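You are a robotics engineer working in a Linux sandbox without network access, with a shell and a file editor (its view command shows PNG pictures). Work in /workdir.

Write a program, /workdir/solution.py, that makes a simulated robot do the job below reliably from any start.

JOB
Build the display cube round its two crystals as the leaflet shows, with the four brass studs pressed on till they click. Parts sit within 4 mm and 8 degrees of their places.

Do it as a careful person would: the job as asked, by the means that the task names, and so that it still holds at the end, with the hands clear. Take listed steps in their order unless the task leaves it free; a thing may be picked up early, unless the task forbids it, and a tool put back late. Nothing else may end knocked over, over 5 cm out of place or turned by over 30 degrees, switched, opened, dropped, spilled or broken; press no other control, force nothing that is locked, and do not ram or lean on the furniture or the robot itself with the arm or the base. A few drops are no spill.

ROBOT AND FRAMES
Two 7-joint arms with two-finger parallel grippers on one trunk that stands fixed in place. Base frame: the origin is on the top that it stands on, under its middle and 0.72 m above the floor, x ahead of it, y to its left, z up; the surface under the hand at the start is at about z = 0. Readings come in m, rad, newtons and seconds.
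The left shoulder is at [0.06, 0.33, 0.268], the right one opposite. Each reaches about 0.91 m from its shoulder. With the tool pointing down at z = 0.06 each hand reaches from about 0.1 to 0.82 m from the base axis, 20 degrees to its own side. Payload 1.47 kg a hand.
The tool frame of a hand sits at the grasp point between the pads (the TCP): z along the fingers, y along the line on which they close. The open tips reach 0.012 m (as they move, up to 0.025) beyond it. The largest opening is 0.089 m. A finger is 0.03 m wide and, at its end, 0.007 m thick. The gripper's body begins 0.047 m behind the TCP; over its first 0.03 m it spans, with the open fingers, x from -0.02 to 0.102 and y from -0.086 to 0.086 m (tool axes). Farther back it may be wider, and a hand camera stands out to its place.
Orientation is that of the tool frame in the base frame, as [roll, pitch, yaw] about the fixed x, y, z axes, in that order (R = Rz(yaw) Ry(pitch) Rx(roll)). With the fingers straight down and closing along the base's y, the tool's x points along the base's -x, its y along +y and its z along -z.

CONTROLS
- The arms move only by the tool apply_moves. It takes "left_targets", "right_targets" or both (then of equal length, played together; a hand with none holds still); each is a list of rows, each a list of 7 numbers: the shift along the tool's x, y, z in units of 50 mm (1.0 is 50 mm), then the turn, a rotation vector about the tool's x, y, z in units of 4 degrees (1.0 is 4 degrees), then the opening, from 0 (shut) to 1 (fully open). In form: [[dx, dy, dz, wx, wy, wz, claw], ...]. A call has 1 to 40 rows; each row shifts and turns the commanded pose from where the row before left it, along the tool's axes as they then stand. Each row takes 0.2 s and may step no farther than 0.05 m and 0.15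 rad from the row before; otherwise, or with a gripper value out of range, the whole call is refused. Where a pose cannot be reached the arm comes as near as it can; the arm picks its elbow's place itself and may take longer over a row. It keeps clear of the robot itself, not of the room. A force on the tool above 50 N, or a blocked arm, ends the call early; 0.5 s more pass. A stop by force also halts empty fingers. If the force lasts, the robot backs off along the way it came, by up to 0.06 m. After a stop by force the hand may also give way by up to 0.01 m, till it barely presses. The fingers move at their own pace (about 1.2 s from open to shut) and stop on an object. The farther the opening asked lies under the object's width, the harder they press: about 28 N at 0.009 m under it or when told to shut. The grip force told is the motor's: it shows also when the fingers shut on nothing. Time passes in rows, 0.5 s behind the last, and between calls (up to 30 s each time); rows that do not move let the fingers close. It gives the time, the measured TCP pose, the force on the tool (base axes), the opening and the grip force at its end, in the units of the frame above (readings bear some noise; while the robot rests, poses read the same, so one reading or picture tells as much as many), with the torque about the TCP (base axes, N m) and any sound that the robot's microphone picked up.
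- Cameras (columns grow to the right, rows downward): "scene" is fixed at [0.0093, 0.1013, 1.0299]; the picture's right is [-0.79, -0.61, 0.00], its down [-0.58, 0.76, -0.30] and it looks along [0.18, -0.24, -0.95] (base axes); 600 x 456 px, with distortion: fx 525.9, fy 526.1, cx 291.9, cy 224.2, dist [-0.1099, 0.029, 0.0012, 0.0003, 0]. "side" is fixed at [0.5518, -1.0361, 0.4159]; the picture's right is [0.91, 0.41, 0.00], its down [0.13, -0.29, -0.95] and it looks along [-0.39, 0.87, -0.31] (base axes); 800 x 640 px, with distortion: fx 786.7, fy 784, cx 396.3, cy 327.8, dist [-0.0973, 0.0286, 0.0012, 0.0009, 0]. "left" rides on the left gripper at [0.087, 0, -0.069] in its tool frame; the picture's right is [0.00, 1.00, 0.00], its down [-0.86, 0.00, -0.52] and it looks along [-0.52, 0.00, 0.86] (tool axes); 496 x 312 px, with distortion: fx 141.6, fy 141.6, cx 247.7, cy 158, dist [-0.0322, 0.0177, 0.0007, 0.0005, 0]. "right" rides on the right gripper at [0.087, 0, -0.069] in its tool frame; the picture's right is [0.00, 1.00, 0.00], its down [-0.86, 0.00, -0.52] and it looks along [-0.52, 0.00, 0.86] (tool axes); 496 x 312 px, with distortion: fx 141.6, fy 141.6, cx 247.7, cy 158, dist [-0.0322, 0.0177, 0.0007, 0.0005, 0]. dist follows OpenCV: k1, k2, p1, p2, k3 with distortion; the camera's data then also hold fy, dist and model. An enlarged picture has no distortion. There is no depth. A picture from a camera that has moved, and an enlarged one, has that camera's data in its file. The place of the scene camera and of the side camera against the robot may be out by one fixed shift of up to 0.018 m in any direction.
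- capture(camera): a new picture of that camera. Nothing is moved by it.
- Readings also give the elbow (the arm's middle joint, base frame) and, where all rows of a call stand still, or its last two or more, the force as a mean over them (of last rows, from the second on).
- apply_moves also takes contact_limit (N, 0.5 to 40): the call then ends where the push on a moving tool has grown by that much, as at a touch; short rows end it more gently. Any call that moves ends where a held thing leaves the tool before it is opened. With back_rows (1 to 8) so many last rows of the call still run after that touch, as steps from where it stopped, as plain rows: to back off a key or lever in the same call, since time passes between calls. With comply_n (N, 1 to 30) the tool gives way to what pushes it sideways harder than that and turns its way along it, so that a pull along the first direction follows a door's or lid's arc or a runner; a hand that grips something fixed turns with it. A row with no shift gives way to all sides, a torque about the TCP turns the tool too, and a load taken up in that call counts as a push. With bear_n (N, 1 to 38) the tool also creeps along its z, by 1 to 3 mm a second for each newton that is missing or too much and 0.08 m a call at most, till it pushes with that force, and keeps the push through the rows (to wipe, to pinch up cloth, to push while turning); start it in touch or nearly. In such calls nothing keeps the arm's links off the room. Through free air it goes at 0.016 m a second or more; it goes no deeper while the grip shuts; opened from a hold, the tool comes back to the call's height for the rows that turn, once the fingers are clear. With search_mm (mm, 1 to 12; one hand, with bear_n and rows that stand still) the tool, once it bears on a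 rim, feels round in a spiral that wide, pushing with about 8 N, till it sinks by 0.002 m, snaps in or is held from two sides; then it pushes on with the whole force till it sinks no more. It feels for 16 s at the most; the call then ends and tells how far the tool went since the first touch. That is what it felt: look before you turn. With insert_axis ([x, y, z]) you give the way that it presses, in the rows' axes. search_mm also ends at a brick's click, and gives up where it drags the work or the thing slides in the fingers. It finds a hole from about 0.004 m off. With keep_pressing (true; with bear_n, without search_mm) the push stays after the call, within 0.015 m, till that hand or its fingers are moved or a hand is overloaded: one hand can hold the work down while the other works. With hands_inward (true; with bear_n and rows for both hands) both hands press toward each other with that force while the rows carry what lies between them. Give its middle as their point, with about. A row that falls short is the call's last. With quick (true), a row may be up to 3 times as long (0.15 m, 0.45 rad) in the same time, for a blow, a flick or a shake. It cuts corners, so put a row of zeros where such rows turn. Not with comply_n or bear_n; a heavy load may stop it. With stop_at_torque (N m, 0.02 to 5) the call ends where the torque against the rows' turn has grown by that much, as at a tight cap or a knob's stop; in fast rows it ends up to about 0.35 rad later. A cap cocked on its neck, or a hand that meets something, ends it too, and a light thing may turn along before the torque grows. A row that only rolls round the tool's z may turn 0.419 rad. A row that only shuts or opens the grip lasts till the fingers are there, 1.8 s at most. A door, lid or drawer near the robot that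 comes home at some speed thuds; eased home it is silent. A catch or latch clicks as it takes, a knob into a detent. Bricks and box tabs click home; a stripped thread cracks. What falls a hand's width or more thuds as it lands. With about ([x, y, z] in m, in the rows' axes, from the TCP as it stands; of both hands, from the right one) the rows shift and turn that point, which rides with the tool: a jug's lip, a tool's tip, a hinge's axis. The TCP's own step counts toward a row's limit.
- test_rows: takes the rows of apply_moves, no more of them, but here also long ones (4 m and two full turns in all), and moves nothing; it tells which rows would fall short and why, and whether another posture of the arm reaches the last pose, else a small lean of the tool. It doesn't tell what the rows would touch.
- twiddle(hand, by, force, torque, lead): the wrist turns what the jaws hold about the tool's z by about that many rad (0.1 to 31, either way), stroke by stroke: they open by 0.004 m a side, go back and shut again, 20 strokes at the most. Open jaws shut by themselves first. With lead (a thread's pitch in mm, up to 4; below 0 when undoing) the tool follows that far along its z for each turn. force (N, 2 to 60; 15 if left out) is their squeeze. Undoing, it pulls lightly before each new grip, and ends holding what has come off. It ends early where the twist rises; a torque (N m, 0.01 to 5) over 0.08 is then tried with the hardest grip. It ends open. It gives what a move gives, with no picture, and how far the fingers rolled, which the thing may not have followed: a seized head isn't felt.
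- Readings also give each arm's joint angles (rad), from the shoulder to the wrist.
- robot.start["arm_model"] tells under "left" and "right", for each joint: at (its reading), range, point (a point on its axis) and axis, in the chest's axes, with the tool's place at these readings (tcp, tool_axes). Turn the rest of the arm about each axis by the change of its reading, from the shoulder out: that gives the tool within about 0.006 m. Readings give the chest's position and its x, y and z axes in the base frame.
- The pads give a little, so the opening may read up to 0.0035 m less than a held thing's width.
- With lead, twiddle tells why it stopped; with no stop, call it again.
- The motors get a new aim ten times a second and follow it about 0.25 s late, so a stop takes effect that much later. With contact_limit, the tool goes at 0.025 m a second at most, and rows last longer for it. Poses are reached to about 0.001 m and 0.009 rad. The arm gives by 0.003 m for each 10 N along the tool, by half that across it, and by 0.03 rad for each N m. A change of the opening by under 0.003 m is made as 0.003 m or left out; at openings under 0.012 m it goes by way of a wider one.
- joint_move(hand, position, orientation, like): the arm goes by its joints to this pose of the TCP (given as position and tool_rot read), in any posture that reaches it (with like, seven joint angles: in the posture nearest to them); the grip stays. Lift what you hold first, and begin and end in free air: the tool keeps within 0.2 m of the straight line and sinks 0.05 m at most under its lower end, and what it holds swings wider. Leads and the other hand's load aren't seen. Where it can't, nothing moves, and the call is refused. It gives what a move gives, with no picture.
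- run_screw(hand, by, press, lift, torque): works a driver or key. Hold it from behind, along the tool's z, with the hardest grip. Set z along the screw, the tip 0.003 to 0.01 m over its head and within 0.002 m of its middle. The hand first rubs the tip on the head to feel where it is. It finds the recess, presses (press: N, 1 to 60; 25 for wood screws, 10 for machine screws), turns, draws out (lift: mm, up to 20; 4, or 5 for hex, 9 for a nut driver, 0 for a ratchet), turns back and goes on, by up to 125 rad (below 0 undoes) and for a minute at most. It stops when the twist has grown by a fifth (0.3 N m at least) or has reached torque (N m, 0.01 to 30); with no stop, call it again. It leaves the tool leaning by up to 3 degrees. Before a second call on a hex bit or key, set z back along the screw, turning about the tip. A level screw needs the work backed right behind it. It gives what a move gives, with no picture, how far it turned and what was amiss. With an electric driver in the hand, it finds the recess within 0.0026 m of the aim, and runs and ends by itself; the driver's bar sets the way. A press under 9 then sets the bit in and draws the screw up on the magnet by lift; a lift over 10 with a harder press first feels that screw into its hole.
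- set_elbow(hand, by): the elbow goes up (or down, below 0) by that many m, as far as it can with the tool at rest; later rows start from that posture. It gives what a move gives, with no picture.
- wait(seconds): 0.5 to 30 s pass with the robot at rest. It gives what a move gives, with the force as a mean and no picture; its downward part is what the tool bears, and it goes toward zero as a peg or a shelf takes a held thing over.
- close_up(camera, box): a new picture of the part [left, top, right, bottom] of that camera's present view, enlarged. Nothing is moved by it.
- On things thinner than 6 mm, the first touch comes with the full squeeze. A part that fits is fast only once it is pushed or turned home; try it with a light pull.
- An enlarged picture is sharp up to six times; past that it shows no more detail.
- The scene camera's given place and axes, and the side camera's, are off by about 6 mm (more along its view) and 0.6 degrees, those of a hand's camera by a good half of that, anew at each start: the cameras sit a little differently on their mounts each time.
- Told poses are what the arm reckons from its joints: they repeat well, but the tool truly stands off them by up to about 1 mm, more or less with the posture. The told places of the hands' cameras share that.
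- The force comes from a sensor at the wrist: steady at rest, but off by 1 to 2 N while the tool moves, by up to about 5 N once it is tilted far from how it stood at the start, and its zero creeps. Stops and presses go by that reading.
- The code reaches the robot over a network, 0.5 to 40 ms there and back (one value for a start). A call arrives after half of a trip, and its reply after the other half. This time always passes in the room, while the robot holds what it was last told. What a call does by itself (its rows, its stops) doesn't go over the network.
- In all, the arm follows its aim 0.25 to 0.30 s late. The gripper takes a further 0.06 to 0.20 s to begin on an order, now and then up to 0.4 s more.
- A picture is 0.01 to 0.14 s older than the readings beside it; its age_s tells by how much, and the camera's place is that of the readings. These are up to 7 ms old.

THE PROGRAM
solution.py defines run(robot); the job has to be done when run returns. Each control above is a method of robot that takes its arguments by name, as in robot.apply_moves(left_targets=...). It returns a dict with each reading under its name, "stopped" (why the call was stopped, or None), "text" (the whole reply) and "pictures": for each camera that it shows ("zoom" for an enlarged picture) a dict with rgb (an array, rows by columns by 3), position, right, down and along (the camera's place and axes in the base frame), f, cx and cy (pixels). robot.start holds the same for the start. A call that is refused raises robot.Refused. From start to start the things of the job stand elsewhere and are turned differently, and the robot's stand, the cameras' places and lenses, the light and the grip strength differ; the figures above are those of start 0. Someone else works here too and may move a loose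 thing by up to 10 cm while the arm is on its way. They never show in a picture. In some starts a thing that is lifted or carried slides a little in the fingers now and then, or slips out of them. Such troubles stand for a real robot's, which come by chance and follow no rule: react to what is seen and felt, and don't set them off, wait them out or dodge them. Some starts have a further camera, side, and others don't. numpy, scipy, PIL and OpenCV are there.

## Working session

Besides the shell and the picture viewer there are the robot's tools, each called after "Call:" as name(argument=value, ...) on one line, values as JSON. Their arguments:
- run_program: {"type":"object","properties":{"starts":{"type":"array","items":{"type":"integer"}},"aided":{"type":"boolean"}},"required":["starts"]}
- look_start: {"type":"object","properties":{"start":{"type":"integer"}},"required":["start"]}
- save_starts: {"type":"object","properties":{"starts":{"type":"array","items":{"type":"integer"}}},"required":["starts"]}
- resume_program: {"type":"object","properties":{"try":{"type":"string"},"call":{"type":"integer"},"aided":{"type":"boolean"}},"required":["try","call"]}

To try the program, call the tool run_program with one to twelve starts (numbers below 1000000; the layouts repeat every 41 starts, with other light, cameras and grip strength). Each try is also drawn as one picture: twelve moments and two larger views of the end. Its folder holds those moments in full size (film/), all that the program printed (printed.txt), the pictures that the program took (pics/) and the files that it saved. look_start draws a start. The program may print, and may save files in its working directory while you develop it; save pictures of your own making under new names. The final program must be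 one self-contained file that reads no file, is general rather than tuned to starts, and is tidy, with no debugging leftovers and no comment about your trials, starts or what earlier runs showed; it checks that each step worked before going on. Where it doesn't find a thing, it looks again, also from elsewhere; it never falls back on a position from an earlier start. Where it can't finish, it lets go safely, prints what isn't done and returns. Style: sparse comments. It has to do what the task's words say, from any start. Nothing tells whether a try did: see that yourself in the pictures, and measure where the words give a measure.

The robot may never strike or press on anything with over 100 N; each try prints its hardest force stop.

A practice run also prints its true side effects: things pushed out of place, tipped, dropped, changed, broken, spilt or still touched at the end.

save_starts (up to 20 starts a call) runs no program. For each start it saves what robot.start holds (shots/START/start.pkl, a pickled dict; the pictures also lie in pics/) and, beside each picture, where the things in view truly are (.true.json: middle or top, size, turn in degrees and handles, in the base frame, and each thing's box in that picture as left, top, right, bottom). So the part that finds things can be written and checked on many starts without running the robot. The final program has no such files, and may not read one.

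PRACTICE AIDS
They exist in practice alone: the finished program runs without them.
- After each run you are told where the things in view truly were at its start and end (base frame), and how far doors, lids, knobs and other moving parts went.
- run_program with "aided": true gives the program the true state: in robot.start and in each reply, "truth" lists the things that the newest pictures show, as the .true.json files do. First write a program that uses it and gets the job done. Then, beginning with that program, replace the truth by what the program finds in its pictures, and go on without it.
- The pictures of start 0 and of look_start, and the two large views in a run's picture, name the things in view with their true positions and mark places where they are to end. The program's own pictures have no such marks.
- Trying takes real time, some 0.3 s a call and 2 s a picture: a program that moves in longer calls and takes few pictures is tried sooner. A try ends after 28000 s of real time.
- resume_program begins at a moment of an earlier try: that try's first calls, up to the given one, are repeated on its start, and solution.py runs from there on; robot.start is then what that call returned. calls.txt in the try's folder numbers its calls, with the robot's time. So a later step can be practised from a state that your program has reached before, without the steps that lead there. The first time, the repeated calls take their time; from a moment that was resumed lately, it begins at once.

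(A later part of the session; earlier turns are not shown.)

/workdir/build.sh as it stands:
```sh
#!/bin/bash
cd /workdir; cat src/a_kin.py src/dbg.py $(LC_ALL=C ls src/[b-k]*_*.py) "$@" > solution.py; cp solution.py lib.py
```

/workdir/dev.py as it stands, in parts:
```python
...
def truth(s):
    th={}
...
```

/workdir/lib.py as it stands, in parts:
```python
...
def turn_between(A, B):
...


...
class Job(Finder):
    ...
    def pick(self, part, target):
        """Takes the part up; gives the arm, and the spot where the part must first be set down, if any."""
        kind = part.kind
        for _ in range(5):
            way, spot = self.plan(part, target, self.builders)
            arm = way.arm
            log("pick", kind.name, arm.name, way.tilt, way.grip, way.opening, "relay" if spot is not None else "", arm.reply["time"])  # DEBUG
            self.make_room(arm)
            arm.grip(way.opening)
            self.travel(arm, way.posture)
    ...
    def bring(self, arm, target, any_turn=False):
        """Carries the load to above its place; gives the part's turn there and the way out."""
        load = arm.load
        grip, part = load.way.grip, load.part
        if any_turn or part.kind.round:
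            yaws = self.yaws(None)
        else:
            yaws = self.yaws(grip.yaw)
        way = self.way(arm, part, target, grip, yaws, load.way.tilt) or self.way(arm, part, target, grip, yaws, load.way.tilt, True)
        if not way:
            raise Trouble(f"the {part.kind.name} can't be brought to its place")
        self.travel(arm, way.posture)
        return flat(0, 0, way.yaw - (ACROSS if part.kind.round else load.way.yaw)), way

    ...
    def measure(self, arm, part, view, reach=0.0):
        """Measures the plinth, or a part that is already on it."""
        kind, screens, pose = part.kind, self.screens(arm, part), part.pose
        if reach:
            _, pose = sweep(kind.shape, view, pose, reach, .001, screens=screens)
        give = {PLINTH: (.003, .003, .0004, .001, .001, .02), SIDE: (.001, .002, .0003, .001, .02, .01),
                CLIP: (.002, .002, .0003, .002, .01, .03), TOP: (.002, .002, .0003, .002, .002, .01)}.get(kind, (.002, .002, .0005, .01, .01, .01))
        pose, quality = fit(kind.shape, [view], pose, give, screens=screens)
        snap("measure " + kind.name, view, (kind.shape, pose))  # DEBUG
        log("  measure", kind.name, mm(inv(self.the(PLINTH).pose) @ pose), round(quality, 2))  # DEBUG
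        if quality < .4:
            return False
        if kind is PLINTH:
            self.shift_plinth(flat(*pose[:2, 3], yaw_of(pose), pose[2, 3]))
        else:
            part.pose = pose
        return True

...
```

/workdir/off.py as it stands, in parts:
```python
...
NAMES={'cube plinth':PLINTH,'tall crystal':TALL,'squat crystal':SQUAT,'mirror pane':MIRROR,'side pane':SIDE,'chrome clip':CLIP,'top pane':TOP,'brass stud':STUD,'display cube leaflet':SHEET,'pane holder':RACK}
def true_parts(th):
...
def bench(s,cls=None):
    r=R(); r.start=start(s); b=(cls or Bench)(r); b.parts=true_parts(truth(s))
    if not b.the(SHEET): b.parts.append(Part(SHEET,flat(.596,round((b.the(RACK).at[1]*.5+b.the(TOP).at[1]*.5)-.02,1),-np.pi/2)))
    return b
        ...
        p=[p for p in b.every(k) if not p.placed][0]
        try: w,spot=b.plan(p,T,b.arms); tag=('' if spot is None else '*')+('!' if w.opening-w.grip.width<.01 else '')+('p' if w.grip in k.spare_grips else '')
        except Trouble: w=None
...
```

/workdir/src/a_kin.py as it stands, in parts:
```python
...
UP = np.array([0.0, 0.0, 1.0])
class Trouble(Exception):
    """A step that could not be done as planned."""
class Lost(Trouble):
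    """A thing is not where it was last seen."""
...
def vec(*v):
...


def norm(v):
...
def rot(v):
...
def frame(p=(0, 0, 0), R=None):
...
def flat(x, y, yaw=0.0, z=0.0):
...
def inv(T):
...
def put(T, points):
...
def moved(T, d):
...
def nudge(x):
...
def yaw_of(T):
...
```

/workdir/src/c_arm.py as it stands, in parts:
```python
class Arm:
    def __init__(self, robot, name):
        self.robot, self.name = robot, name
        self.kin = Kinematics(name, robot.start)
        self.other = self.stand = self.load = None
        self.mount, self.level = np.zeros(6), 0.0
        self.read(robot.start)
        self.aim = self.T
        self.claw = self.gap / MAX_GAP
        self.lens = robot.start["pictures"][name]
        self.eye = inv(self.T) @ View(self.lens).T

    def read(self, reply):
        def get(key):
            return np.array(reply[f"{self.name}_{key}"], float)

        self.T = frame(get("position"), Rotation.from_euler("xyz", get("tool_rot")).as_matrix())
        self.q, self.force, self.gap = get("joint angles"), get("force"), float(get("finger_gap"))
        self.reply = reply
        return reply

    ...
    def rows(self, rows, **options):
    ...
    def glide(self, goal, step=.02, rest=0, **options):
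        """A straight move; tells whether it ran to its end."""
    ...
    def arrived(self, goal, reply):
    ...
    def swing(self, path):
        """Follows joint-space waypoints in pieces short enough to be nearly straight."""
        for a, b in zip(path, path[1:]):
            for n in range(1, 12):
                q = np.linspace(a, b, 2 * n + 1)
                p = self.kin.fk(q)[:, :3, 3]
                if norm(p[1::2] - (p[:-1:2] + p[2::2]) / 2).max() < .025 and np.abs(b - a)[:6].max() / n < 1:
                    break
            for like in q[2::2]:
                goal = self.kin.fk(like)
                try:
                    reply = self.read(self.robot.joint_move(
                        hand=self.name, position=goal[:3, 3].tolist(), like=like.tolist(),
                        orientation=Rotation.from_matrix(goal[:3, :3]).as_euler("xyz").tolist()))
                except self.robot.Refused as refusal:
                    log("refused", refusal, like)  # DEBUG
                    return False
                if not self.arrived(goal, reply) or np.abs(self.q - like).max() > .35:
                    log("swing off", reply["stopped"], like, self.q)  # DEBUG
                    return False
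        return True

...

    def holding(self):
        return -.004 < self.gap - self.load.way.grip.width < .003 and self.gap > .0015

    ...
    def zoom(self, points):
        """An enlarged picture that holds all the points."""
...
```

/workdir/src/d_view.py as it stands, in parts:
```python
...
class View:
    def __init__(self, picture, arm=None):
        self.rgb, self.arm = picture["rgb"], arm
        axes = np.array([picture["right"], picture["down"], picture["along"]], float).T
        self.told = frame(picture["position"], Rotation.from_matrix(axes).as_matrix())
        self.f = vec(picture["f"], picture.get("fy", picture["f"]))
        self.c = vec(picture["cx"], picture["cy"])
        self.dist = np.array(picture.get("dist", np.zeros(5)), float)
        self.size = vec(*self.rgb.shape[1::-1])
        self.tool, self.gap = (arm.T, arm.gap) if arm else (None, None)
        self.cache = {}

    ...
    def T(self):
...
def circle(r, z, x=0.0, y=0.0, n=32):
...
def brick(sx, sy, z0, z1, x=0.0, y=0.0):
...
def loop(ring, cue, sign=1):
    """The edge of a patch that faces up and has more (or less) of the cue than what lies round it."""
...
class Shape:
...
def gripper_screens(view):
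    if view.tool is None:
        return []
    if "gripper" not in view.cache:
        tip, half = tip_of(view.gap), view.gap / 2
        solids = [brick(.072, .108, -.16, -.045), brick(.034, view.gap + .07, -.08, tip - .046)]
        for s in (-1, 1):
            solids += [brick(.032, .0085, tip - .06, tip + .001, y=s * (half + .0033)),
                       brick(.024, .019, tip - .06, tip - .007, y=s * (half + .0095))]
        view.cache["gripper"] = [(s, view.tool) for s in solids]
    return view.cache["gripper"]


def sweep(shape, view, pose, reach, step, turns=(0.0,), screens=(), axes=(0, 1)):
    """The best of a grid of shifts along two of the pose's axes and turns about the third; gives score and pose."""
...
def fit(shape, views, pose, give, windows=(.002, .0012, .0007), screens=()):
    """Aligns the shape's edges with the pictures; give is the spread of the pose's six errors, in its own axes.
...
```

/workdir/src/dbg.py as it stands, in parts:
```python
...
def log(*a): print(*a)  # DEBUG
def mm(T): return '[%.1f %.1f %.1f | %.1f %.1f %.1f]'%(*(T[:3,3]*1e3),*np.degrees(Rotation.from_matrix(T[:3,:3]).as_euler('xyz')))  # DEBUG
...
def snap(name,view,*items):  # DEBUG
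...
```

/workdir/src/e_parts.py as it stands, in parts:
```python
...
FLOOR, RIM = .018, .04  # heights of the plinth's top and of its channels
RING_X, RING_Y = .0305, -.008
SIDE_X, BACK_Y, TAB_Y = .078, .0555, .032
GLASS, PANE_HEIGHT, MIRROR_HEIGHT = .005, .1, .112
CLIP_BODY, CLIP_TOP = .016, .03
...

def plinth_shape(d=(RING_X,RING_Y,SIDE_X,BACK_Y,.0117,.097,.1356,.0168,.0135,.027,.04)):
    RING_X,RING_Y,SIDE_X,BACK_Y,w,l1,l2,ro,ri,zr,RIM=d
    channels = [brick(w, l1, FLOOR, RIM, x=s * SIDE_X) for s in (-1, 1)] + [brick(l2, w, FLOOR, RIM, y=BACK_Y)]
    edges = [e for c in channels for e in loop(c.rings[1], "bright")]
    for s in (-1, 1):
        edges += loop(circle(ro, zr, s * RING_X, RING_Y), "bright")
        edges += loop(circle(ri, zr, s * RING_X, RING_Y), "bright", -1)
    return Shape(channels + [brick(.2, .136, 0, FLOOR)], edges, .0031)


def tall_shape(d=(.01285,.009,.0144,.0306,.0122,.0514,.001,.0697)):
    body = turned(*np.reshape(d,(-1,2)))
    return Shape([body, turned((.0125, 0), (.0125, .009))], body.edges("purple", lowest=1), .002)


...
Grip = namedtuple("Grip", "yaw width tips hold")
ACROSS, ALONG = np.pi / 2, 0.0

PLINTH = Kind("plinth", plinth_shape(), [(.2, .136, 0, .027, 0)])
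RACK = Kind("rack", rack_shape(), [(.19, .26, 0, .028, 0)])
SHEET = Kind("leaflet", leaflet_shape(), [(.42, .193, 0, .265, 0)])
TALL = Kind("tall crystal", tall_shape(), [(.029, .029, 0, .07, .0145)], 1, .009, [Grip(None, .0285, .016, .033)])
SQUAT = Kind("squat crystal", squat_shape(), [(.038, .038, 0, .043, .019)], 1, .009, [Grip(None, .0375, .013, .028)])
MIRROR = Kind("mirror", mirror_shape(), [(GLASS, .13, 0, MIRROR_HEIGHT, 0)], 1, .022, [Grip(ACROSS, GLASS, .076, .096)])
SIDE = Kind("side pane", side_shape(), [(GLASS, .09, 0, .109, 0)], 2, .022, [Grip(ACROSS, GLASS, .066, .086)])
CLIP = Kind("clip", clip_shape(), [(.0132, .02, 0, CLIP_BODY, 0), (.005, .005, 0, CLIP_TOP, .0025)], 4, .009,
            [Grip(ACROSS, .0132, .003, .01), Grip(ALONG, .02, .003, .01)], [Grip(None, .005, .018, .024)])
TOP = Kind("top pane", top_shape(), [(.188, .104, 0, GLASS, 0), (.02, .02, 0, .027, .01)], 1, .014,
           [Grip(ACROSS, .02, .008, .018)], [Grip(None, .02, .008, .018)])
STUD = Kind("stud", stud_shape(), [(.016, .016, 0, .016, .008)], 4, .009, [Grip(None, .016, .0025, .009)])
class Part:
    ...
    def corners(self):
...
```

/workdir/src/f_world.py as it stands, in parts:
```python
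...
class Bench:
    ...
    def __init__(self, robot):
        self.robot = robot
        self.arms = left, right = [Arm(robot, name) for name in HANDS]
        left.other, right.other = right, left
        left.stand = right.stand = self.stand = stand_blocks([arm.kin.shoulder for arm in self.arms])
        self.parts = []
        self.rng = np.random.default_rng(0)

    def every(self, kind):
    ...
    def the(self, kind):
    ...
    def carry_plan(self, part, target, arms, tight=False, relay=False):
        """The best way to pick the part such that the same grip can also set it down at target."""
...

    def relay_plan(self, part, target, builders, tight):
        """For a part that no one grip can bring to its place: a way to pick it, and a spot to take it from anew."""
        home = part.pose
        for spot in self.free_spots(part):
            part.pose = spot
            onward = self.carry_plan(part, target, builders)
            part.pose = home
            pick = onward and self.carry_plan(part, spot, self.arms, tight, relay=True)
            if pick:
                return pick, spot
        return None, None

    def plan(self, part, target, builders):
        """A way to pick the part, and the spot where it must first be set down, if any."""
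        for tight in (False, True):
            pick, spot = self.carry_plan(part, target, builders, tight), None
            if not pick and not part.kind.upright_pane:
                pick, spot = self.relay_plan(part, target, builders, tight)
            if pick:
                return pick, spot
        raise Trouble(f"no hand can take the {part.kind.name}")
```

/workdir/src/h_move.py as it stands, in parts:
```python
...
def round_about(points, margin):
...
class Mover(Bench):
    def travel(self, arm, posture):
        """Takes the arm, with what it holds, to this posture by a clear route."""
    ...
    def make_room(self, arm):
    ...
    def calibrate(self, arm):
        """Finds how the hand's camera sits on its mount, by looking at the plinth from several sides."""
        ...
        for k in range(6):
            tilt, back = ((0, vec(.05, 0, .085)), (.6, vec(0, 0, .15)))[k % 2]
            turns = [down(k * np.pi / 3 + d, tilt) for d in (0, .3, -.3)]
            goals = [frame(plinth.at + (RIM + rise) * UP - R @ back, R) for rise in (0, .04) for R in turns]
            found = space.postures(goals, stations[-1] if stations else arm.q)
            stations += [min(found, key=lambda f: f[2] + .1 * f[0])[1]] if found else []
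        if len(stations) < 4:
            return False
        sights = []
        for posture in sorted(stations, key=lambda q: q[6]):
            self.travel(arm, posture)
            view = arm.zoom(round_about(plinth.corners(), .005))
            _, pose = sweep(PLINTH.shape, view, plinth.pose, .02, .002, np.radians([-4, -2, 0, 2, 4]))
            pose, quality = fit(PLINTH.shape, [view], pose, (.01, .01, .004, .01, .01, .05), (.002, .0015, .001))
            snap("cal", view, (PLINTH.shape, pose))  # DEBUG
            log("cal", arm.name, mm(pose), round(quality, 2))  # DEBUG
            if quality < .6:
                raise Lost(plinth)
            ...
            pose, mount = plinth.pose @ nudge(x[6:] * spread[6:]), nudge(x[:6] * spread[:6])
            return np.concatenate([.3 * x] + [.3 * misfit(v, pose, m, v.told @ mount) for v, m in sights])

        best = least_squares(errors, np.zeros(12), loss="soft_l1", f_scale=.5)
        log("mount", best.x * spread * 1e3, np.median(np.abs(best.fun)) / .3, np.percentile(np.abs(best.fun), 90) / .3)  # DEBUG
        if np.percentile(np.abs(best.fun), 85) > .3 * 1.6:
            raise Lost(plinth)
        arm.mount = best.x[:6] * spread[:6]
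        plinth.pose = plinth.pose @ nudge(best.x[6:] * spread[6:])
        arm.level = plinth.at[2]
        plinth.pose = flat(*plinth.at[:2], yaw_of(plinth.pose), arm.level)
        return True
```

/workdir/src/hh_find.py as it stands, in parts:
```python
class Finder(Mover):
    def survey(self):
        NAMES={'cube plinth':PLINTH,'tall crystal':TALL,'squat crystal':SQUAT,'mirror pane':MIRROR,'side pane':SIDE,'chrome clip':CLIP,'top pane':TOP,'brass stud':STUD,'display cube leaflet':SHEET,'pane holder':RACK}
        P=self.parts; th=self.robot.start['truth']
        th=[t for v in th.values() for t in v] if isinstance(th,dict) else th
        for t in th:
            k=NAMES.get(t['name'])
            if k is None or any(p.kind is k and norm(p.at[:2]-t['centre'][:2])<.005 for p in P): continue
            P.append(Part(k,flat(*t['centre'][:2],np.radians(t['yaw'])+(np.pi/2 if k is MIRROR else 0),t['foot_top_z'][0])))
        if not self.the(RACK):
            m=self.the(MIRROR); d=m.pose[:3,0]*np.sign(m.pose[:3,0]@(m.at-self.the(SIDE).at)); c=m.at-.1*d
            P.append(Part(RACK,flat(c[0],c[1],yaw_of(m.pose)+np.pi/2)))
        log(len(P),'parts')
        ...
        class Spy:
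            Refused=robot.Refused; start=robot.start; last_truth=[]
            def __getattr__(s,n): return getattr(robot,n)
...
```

```bash
cd /workdir && python3 - <<'E'
p='/workdir/src/e_parts.py'; s=open(p).read()
a=s.index('def plinth_shape'); b=s.index('def tall_shape')
s=s[:a]+'''def plinth_shape():
    slab = brick(.199, .135, 0, FLOOR)
    channels = [brick(.012, .0976, FLOOR, RIM, x=x) for x in (-SIDE_X, SIDE_X)]
    channels.append(brick(.1366, .012, FLOOR, RIM, y=BACK_Y))
    edges = slab.edges("any", lowest=1)[:4] + [e for c in channels for e in loop(c.rings[1], "bright")]
    for x in (-RING_X, RING_X):
        edges += loop(circle(.0172, .0251, x, RING_Y), "bright") + loop(circle(.0135, .0251, x, RING_Y), "bright", -1)
    return Shape(channels + [slab], edges, .0031)


'''+s[b:]
s=s.replace("RING_X, RING_Y = .0305, -.008","RING_X, RING_Y = .031, -.008").replace("SIDE_X, BACK_Y, TAB_Y = .078, .0555, .032","SIDE_X, BACK_Y, TAB_Y = .0782, .0555, .032")
s=s.replace("[Grip(ACROSS, .02, .008, .018)], [Grip(None, .02, .008, .018)]","[Grip(ACROSS, .022, .008, .018)], [Grip(None, .022, .008, .018)]")
s=s.replace("[(.2, .136, 0, .027, 0)]","[(.2, .136, 0, .025, 0)]").replace("1, .009, [Grip(None, .0285","1, .007, [Grip(None, .0285").replace("1, .009, [Grip(None, .0375","1, .007, [Grip(None, .0375")
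open(p,'w').write(s)
p='/workdir/src/d_view.py'; s=open(p).read()
s=s.replace("solids = [brick(.072, .108, -.16, -.045), brick(.034, view.gap + .07, -.08, tip - .046)]","solids = [brick(.072, .108, -.16, -.05)]")
s=s.replace("""            solids += [brick(.032, .0085, tip - .06, tip + .001, y=s * (half + .0033)),
""","""            solids += [brick(.031, .0075, tip - .055, tip + .001, y=s * (half + .004)),
                       brick(.034, .032, -.06, tip - .046, y=s * (half + .019)),
""")
s=s.replace("""        self.told = frame(picture["position"], Rotation.from_matrix(axes).as_matrix())""","""        self.told = frame(picture["position"] - (arm.bias if arm else np.zeros(3)),
                          Rotation.from_matrix(axes).as_matrix())""")
open(p,'w').write(s)
p='/workdir/src/c_arm.py'; s=open(p).read()
s=s.replace("self.mount, self.level = np.zeros(6), 0.0","self.mount, self.bias = np.zeros(6), np.zeros(3)")
s=s.replace("""frame(get("position"), Rot""","""frame(get("position") - self.bias, Rot""")
s=s.replace("if not self.arrived(goal, reply) or","if not self.arrived(moved(goal, -self.bias), reply) or")
s=s.replace("""    def holding(self):""","""    def press(self, force, rows=8, **options):
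        \"\"\"Bears straight down with this force; tells whether a click was heard.\"\"\"
        reply = self.rows([[0] * 6 + [self.claw]] * rows, bear_n=force, insert_axis=(-self.T[2, :3]).tolist(), **options)
        self.aim = moved(self.T, -.0003 * max(self.force[2], 0) * UP)
        return "click" in reply["text"].lower()

    def holding(self):""")
open(p,'w').write(s)
p='/workdir/src/h_move.py'; s=open(p).read()
a=s.index("        plinth.pose = plinth.pose @ nudge(best")
s=s[:a]+'''        seen = plinth.pose @ nudge(best.x[6:] * spread[6:])
        shift = seen[:3, 3] - known[:3, 3]
        if not self.builders or norm(shift) > .005:
            shift[:2] = 0
        arm.bias = arm.bias + shift
        arm.T, arm.aim = moved(arm.T, -shift), moved(arm.aim, -shift)
        plinth.pose = flat(*(seen[:3, 3] - shift)[:2], yaw_of(seen))
        log("bias", arm.bias * 1e3, mm(plinth.pose))  # DEBUG
        self.builders.append(arm)
'''
s=s.replace("        sights = []\n","        sights, known = [], plinth.pose\n").replace("            return False\n","            return\n")
open(p,'w').write(s)
p='/workdir/src/f_world.py'; s=open(p).read()
s=s.replace("        self.parts = []\n","        self.parts, self.builders = [], []\n")
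s=s.replace("def plan(self, part, target, builders):","def plan(self, part, target):").replace("self.carry_plan(part, target, builders, tight), None","self.carry_plan(part, target, self.builders, tight), None").replace("self.relay_plan(part, target, builders, tight)","self.relay_plan(part, target, tight)").replace("def relay_plan(self, part, target, builders, tight)","def relay_plan(self, part, target, tight)").replace("self.carry_plan(part, target, builders)","self.carry_plan(part, target, self.builders)")
open(p,'w').write(s)
p='/workdir/off.py'; s=open(p).read()
s=s.replace("b.plan(p,T,b.arms)","b.plan(p,T)").replace("b.parts=true_parts(truth(s))","b.parts=true_parts(truth(s)); b.builders=list(b.arms)")
open(p,'w').write(s)
E
cat > src/i_job.py <<'E'


# ---------------------------------------------------------------- the job

class Load:
    def __init__(self, part, way, pose):
        self.part, self.way, self.pose = part, way, pose
        self.across = 1 if way.grip.yaw == ALONG else 0  # the part's axis along which the fingers close


class Place:
    """Where one part belongs: on the part of another place, or midway between several."""

    def __init__(self, kind, bases, offset):
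        self.kind, self.bases, self.offset, self.part = kind, bases, offset, None

    def pose(self):
        poses = [base.part.pose @ self.offset for base in self.bases]
        at = np.array([T[:3, 3] for T in poses])
        if len(poses) == 1:
            return flat(*at[0, :2], yaw_of(poses[0]), at[0, 2])
        along = at[2:].mean(0) - at[:2].mean(0)
        return flat(*at.mean(0)[:2], np.arctan2(along[1], along[0]), at[:, 2].mean())


class Job(Finder):
    def __init__(self, robot):
        super().__init__(robot)
        self.ground = ground = Place(PLINTH, [], None)
        sides = [Place(SIDE, [ground], flat(x, 0, 0, FLOOR)) for x in (-SIDE_X, SIDE_X)]
        clips = [Place(CLIP, [side], flat(0, y, 0, PANE_HEIGHT)) for side in sides for y in (-TAB_Y, TAB_Y)]
        self.places = [Place(TALL, [ground], flat(-RING_X, RING_Y, 0, FLOOR)),
                       Place(SQUAT, [ground], flat(RING_X, RING_Y, 0, FLOOR)),
                       Place(MIRROR, [ground], flat(0, BACK_Y, np.pi / 2, FLOOR)), *sides, *clips,
                       Place(TOP, clips, flat(0, 0, 0, CLIP_BODY)),
                       *[Place(STUD, [clip], flat(0, 0, 0, CLIP_BODY + GLASS)) for clip in clips]]

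    def screens(self, arm, without=None):
        found = [(s, p.pose) for p in self.parts if p.placed and p is not without for s in p.kind.shape.solids]
        if arm.load and arm.load.part is not without:
            found += [(s, arm.T @ arm.load.pose) for s in arm.load.part.kind.shape.solids]
        return found

    def sight(self, arm, part, reach, turns=(0.0,)):
        """Measures a loose part from where the hand is."""
        kind = part.kind
        view = arm.zoom(round_about(part.corners(), reach))
        score, pose = sweep(kind.shape, view, part.pose, reach, .001, turns)
        lean = .02 if kind.upright_pane else 1e-4
        pose, quality = fit(kind.shape, [view], pose, (.003, .003, 1e-5, 1e-4, lean, 1e-4 if kind.round else .06))
        snap("sight " + kind.name, view, (kind.shape, pose))  # DEBUG
        log("  sight", kind.name, mm(pose), "was", mm(part.pose), round(score, 2), round(quality, 2))  # DEBUG
        if quality < .45:
            raise Lost(part)
        part.pose = pose

    def check_load(self, arm, view):
        """Looks whether the part has slid in the fingers, and if so how far."""
        load = arm.load
        kind, side, pose = load.part.kind, load.across, arm.T @ load.pose
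        give = vec(.002, .002, .002, .003, .003, .003)
        give[side], give[3 + side] = .0005, .04
        score, start = sweep(kind.shape, view, pose, .01, .001, np.radians(np.arange(-12, 13, 4)), axes=(1 - side, 2))
        fits = [fit(kind.shape, [view], T, give) for T in (pose, start)]
        seen, quality = fits[1] if fits[1][1] > fits[0][1] + .1 else fits[0]
        snap("load " + kind.name, view, (kind.shape, seen))  # DEBUG
        log("  load", mm(inv(pose) @ fits[0][0]), round(fits[0][1], 2), mm(inv(pose) @ fits[1][0]), round(fits[1][1], 2), arm.gap)  # DEBUG
        if quality > .45 and (norm(seen[:3, 3] - pose[:3, 3]) > .002 or norm(turn_between(pose, seen)) > .04):
            log("  SLID")  # DEBUG
            load.pose = inv(arm.T) @ seen

    def pick(self, part, target):
        """Takes the part up; gives the arm, and the spot where the part must first be set down, if any."""
        kind = part.kind
        for _ in range(5):
            way, spot = self.plan(part, target)
            arm = way.arm
            log("pick", kind.name, arm.name, way.tilt, way.grip.width, round(way.opening - way.grip.width, 3), "relay" if spot is not None else "", max(a.reply["time"] for a in self.arms))  # DEBUG
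            self.make_room(arm)
            arm.grip(way.opening)
            self.travel(arm, way.posture)
            planned = part.pose
            turns = [0] if kind.round else np.radians(np.arange(-90, 90, 7.5) if kind is CLIP else [-4, -2, 0, 2, 4])
            self.sight(arm, part, .012, turns)
            if norm(planned[:3, 3] - part.at) < .004 and norm(turn_between(planned, part.pose)) < .08:
                break
        goal = part.pose @ way.tool
        arm.glide(moved(goal, way.away))
        if not arm.glide(goal, contact_limit=6):
            log("  blocked", arm.reply["stopped"], arm.force, mm(inv(goal) @ arm.T))  # DEBUG
            arm.glide(moved(goal, way.away))
            raise Lost(part)
        arm.grip(0)
        if kind.round:
            part.pose = part.pose @ flat(0, 0, way.yaw - ACROSS)
        arm.load = Load(part, way, inv(arm.T) @ part.pose)
        log("  gap", arm.gap, arm.force, mm(inv(goal) @ arm.T))  # DEBUG
        if not arm.holding():
            arm.load = None
            arm.grip(way.opening)
            arm.glide(moved(goal, way.away))
            raise Lost(part)
        self.centre_load(arm)
        arm.glide(moved(goal, way.away), step=.012)
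        log("  lifted", arm.gap, arm.force, arm.reply["stopped"])  # DEBUG
        self.confirm_hold(arm)
        return arm, spot

    def centre_load(self, arm):
        """The fingers square the part up and centre it; the picture tells where along them it lies."""
        load = arm.load
        kind, side = load.part.kind, load.across
        pose = load.pose.copy()
        pose[1, 3] = 0
        axis = pose[:3, side] * np.sign(pose[1, side])
        if load.way.grip.yaw is not None or kind.round:
            pose[:3, :3] = rot(np.cross(axis, [0, 1, 0])) @ pose[:3, :3]
        view = arm.zoom(round_about(load.part.corners(), .003))
        give = vec(.001, .001, 1e-5, 1e-4, 1e-4, 1e-4)
        give[side] = .0005
        seen, quality = fit(kind.shape, [view], arm.T @ pose, give)
        snap("grip " + kind.name, view, (kind.shape, seen))  # DEBUG
        log("  grip", mm(inv(arm.T @ pose) @ seen), round(quality, 2))  # DEBUG
        load.pose = inv(arm.T) @ seen if quality > .45 else pose

    def confirm_hold(self, arm):
        if not arm.holding():
            part, arm.load = arm.load.part, None
            part.pose = flat(*arm.T[:2, 3])
            log("  DROPPED", arm.reply["text"][-300:])  # DEBUG
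            raise Lost(part)

    def bring(self, arm, target, any_turn=False):
        """Carries the load to above its place; gives the part's turn there and the way out."""
        load = arm.load
        grip, part = load.way.grip, load.part
        yaws = self.yaws(None if any_turn else grip.yaw)
        way = (self.way(arm, part, target, grip, yaws, load.way.tilt)
               or self.way(arm, part, target, grip, yaws, load.way.tilt, tight=True))
        if not way:
            raise Trouble(f"the {part.kind.name} can't be brought to its place")
        self.travel(arm, way.posture)
        self.confirm_hold(arm)
        return flat(0, 0, way.yaw - (ACROSS if part.kind.round else load.way.yaw)), way

    def let_go(self, arm, way):
        load = arm.load
        load.part.pose = arm.T @ load.pose
        arm.grip(way.opening)
        arm.load = None
        arm.glide(moved(arm.aim, way.away), step=.012)

    def set_down(self, arm, spot):
        turn, way = self.bring(arm, spot, any_turn=True)
        part = arm.load.part
        self.check_load(arm, arm.zoom(round_about(put(arm.T @ arm.load.pose, part.kind.shape.corners), .01)))
        goal = spot @ turn @ inv(arm.load.pose)
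        arm.glide(moved(goal, .008 * UP))
        arm.glide(moved(goal, -.005 * UP), step=.002, contact_limit=3)
        log("  set down", mm(inv(spot @ turn) @ arm.T @ arm.load.pose), arm.force, arm.reply["stopped"])  # DEBUG
        self.let_go(arm, way)
        part.pose = flat(*part.at[:2], yaw_of(part.pose))

    def measure(self, arm, part, view, reach=0.0):
        """Measures the plinth, or a part that is already on it."""
        kind, screens, pose = part.kind, self.screens(arm, part), part.pose
        give = {PLINTH: (.001, .001, 1e-5, 1e-5, 1e-5, .005), SIDE: (.0005, .001, 1e-5, 1e-5, .015, .005),
                CLIP: (.002, .002, 1e-5, 1e-5, 1e-5, .02), TOP: (.002, .002, .001, .005, .005, .01)
                }.get(kind, (.001, .001, .001, .01, .01, 1e-5 if kind.round else .01))
        pose, quality = fit(kind.shape, [view], pose, give, (.0015, .001, .0007), screens)
        if reach:
            _, start = sweep(kind.shape, view, part.pose, reach, .001, screens=screens)
            other, merit = fit(kind.shape, [view], start, give, (.0015, .001, .0007), screens)
            if merit > quality + .12:
                pose, quality = other, merit
        snap("measure " + kind.name, view, (kind.shape, pose))  # DEBUG
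        log("  measure", kind.name, mm(inv(self.the(PLINTH).pose) @ pose), round(quality, 2))  # DEBUG
        if quality < .4:
            return False
        change = pose @ inv(part.pose)
        for p in self.parts:
            if p is part or (p.placed and kind is PLINTH):
                p.pose = change @ p.pose
        return True

    def fit_in(self, arm, place):
        part, plinth = arm.load.part, self.the(PLINTH)
        kind = part.kind
        turn, way = self.bring(arm, place.pose())
        if not self.measure(arm, plinth, arm.zoom(plinth.corners()), .006):
            raise Lost(plinth)

        def goal(height):
            return moved(place.pose() @ turn @ inv(arm.load.pose), height * UP)

        def short():
            log("  at", mm(inv(place.pose() @ turn) @ arm.T @ arm.load.pose), arm.force, arm.reply["text"].split("1.0]]")[-1].replace("\n", "|")[:260])  # DEBUG
            return (arm.T @ arm.load.pose)[2, 3] - place.pose()[2, 3]

        for attempt in range(3):
            arm.glide(goal(kind.depth + .018), step=.012)
            held = put(arm.T @ arm.load.pose, kind.shape.corners)
            view = arm.zoom(round_about(np.vstack([held, held - (kind.depth + .018) * UP]), .03 if kind.height > .04 else .01))
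            self.check_load(arm, view)
            for base in place.bases:
                self.measure(arm, base.part, view, .003)
            arm.glide(goal(kind.depth + .004), step=.006)
            arm.glide(goal(-.003), step=.002, contact_limit=4)
            self.confirm_hold(arm)
            short()
            arm.press(8)
            if short() > (.006 if kind is STUD else .003):
                arm.press(10, search_mm=3)
            if kind is STUD and short() < .006:
                arm.press(20)
                short()
                arm.press(32)
            if short() < .002:
                break
            arm.glide(moved(arm.aim, .015 * UP), step=.005)
        else:
            raise Trouble(f"the {kind.name} doesn't go in")
        arm.glide(moved(arm.T, .0003 * UP))
        short()  # DEBUG
        self.let_go(arm, way)
        part.pose = moved(part.pose, (place.pose()[2, 3] - part.at[2]) * UP)
        part.placed, place.part = True, part
        self.measure(arm, part, arm.zoom(round_about(part.corners(), .01)), .003)
        log("  truth", [(t["centre"], t["yaw"], t["tilt"], t["foot_top_z"]) for t in getattr(self.robot, "last_truth", []) if norm(vec(*t["centre"]) - part.at - kind.height / 2 * UP) < .02])  # DEBUG

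    def install(self, place):
        arm = next((a for a in self.arms if a.load), None)
        while arm is None:
            loose = [p for p in self.every(place.kind) if not p.placed]
            arm, spot = self.pick(min(loose, key=lambda p: norm(p.at - place.pose()[:3, 3])), place.pose())
            if spot is not None:
                self.set_down(arm, spot)
                arm = None
        self.fit_in(arm, place)

    def build(self):
        self.survey()
        self.ground.part = self.the(PLINTH)
        waiting = list(self.arms)
        for _ in range(8):
            try:
                while waiting:
                    self.calibrate(waiting[0])
                    waiting.pop(0)
                for place in self.places:
                    if place.part is None:
                        self.install(place)
                return
            except Lost as lost:
                log("LOST", lost)  # DEBUG
                self.find_again(lost.part)


def run(robot):
    Job(robot).build()
E
cat >> src/hh_find.py <<'E'
        if not self.the(SHEET): P.append(Part(SHEET,flat(.58,(self.the(RACK).at[1]+self.the(TOP).at[1])/2,-np.pi/2)))
        self.NAMES=NAMES

    def find_again(self,part):
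        th=self.robot.capture(camera='scene')['truth']+[t for a in self.arms for t in self.robot.capture(camera=a.name)['truth']]
        c=[t for t in th if self.NAMES.get(t['name']) is part.kind and not any(p is not part and p.kind is part.kind and norm(p.at[:2]-t['centre'][:2])<.01 for p in self.parts)]
        log('again',mm(part.pose),c)
        t=c[0]
        if t['tilt']>10: raise Trouble('tipped')
        part.pose=flat(*t['centre'][:2],np.radians(t['yaw'])+(np.pi/2 if part.kind is MIRROR else 0),t['foot_top_z'][0])
E
./build.sh; python3 -c "import lib"
```

```text
(no output)
```

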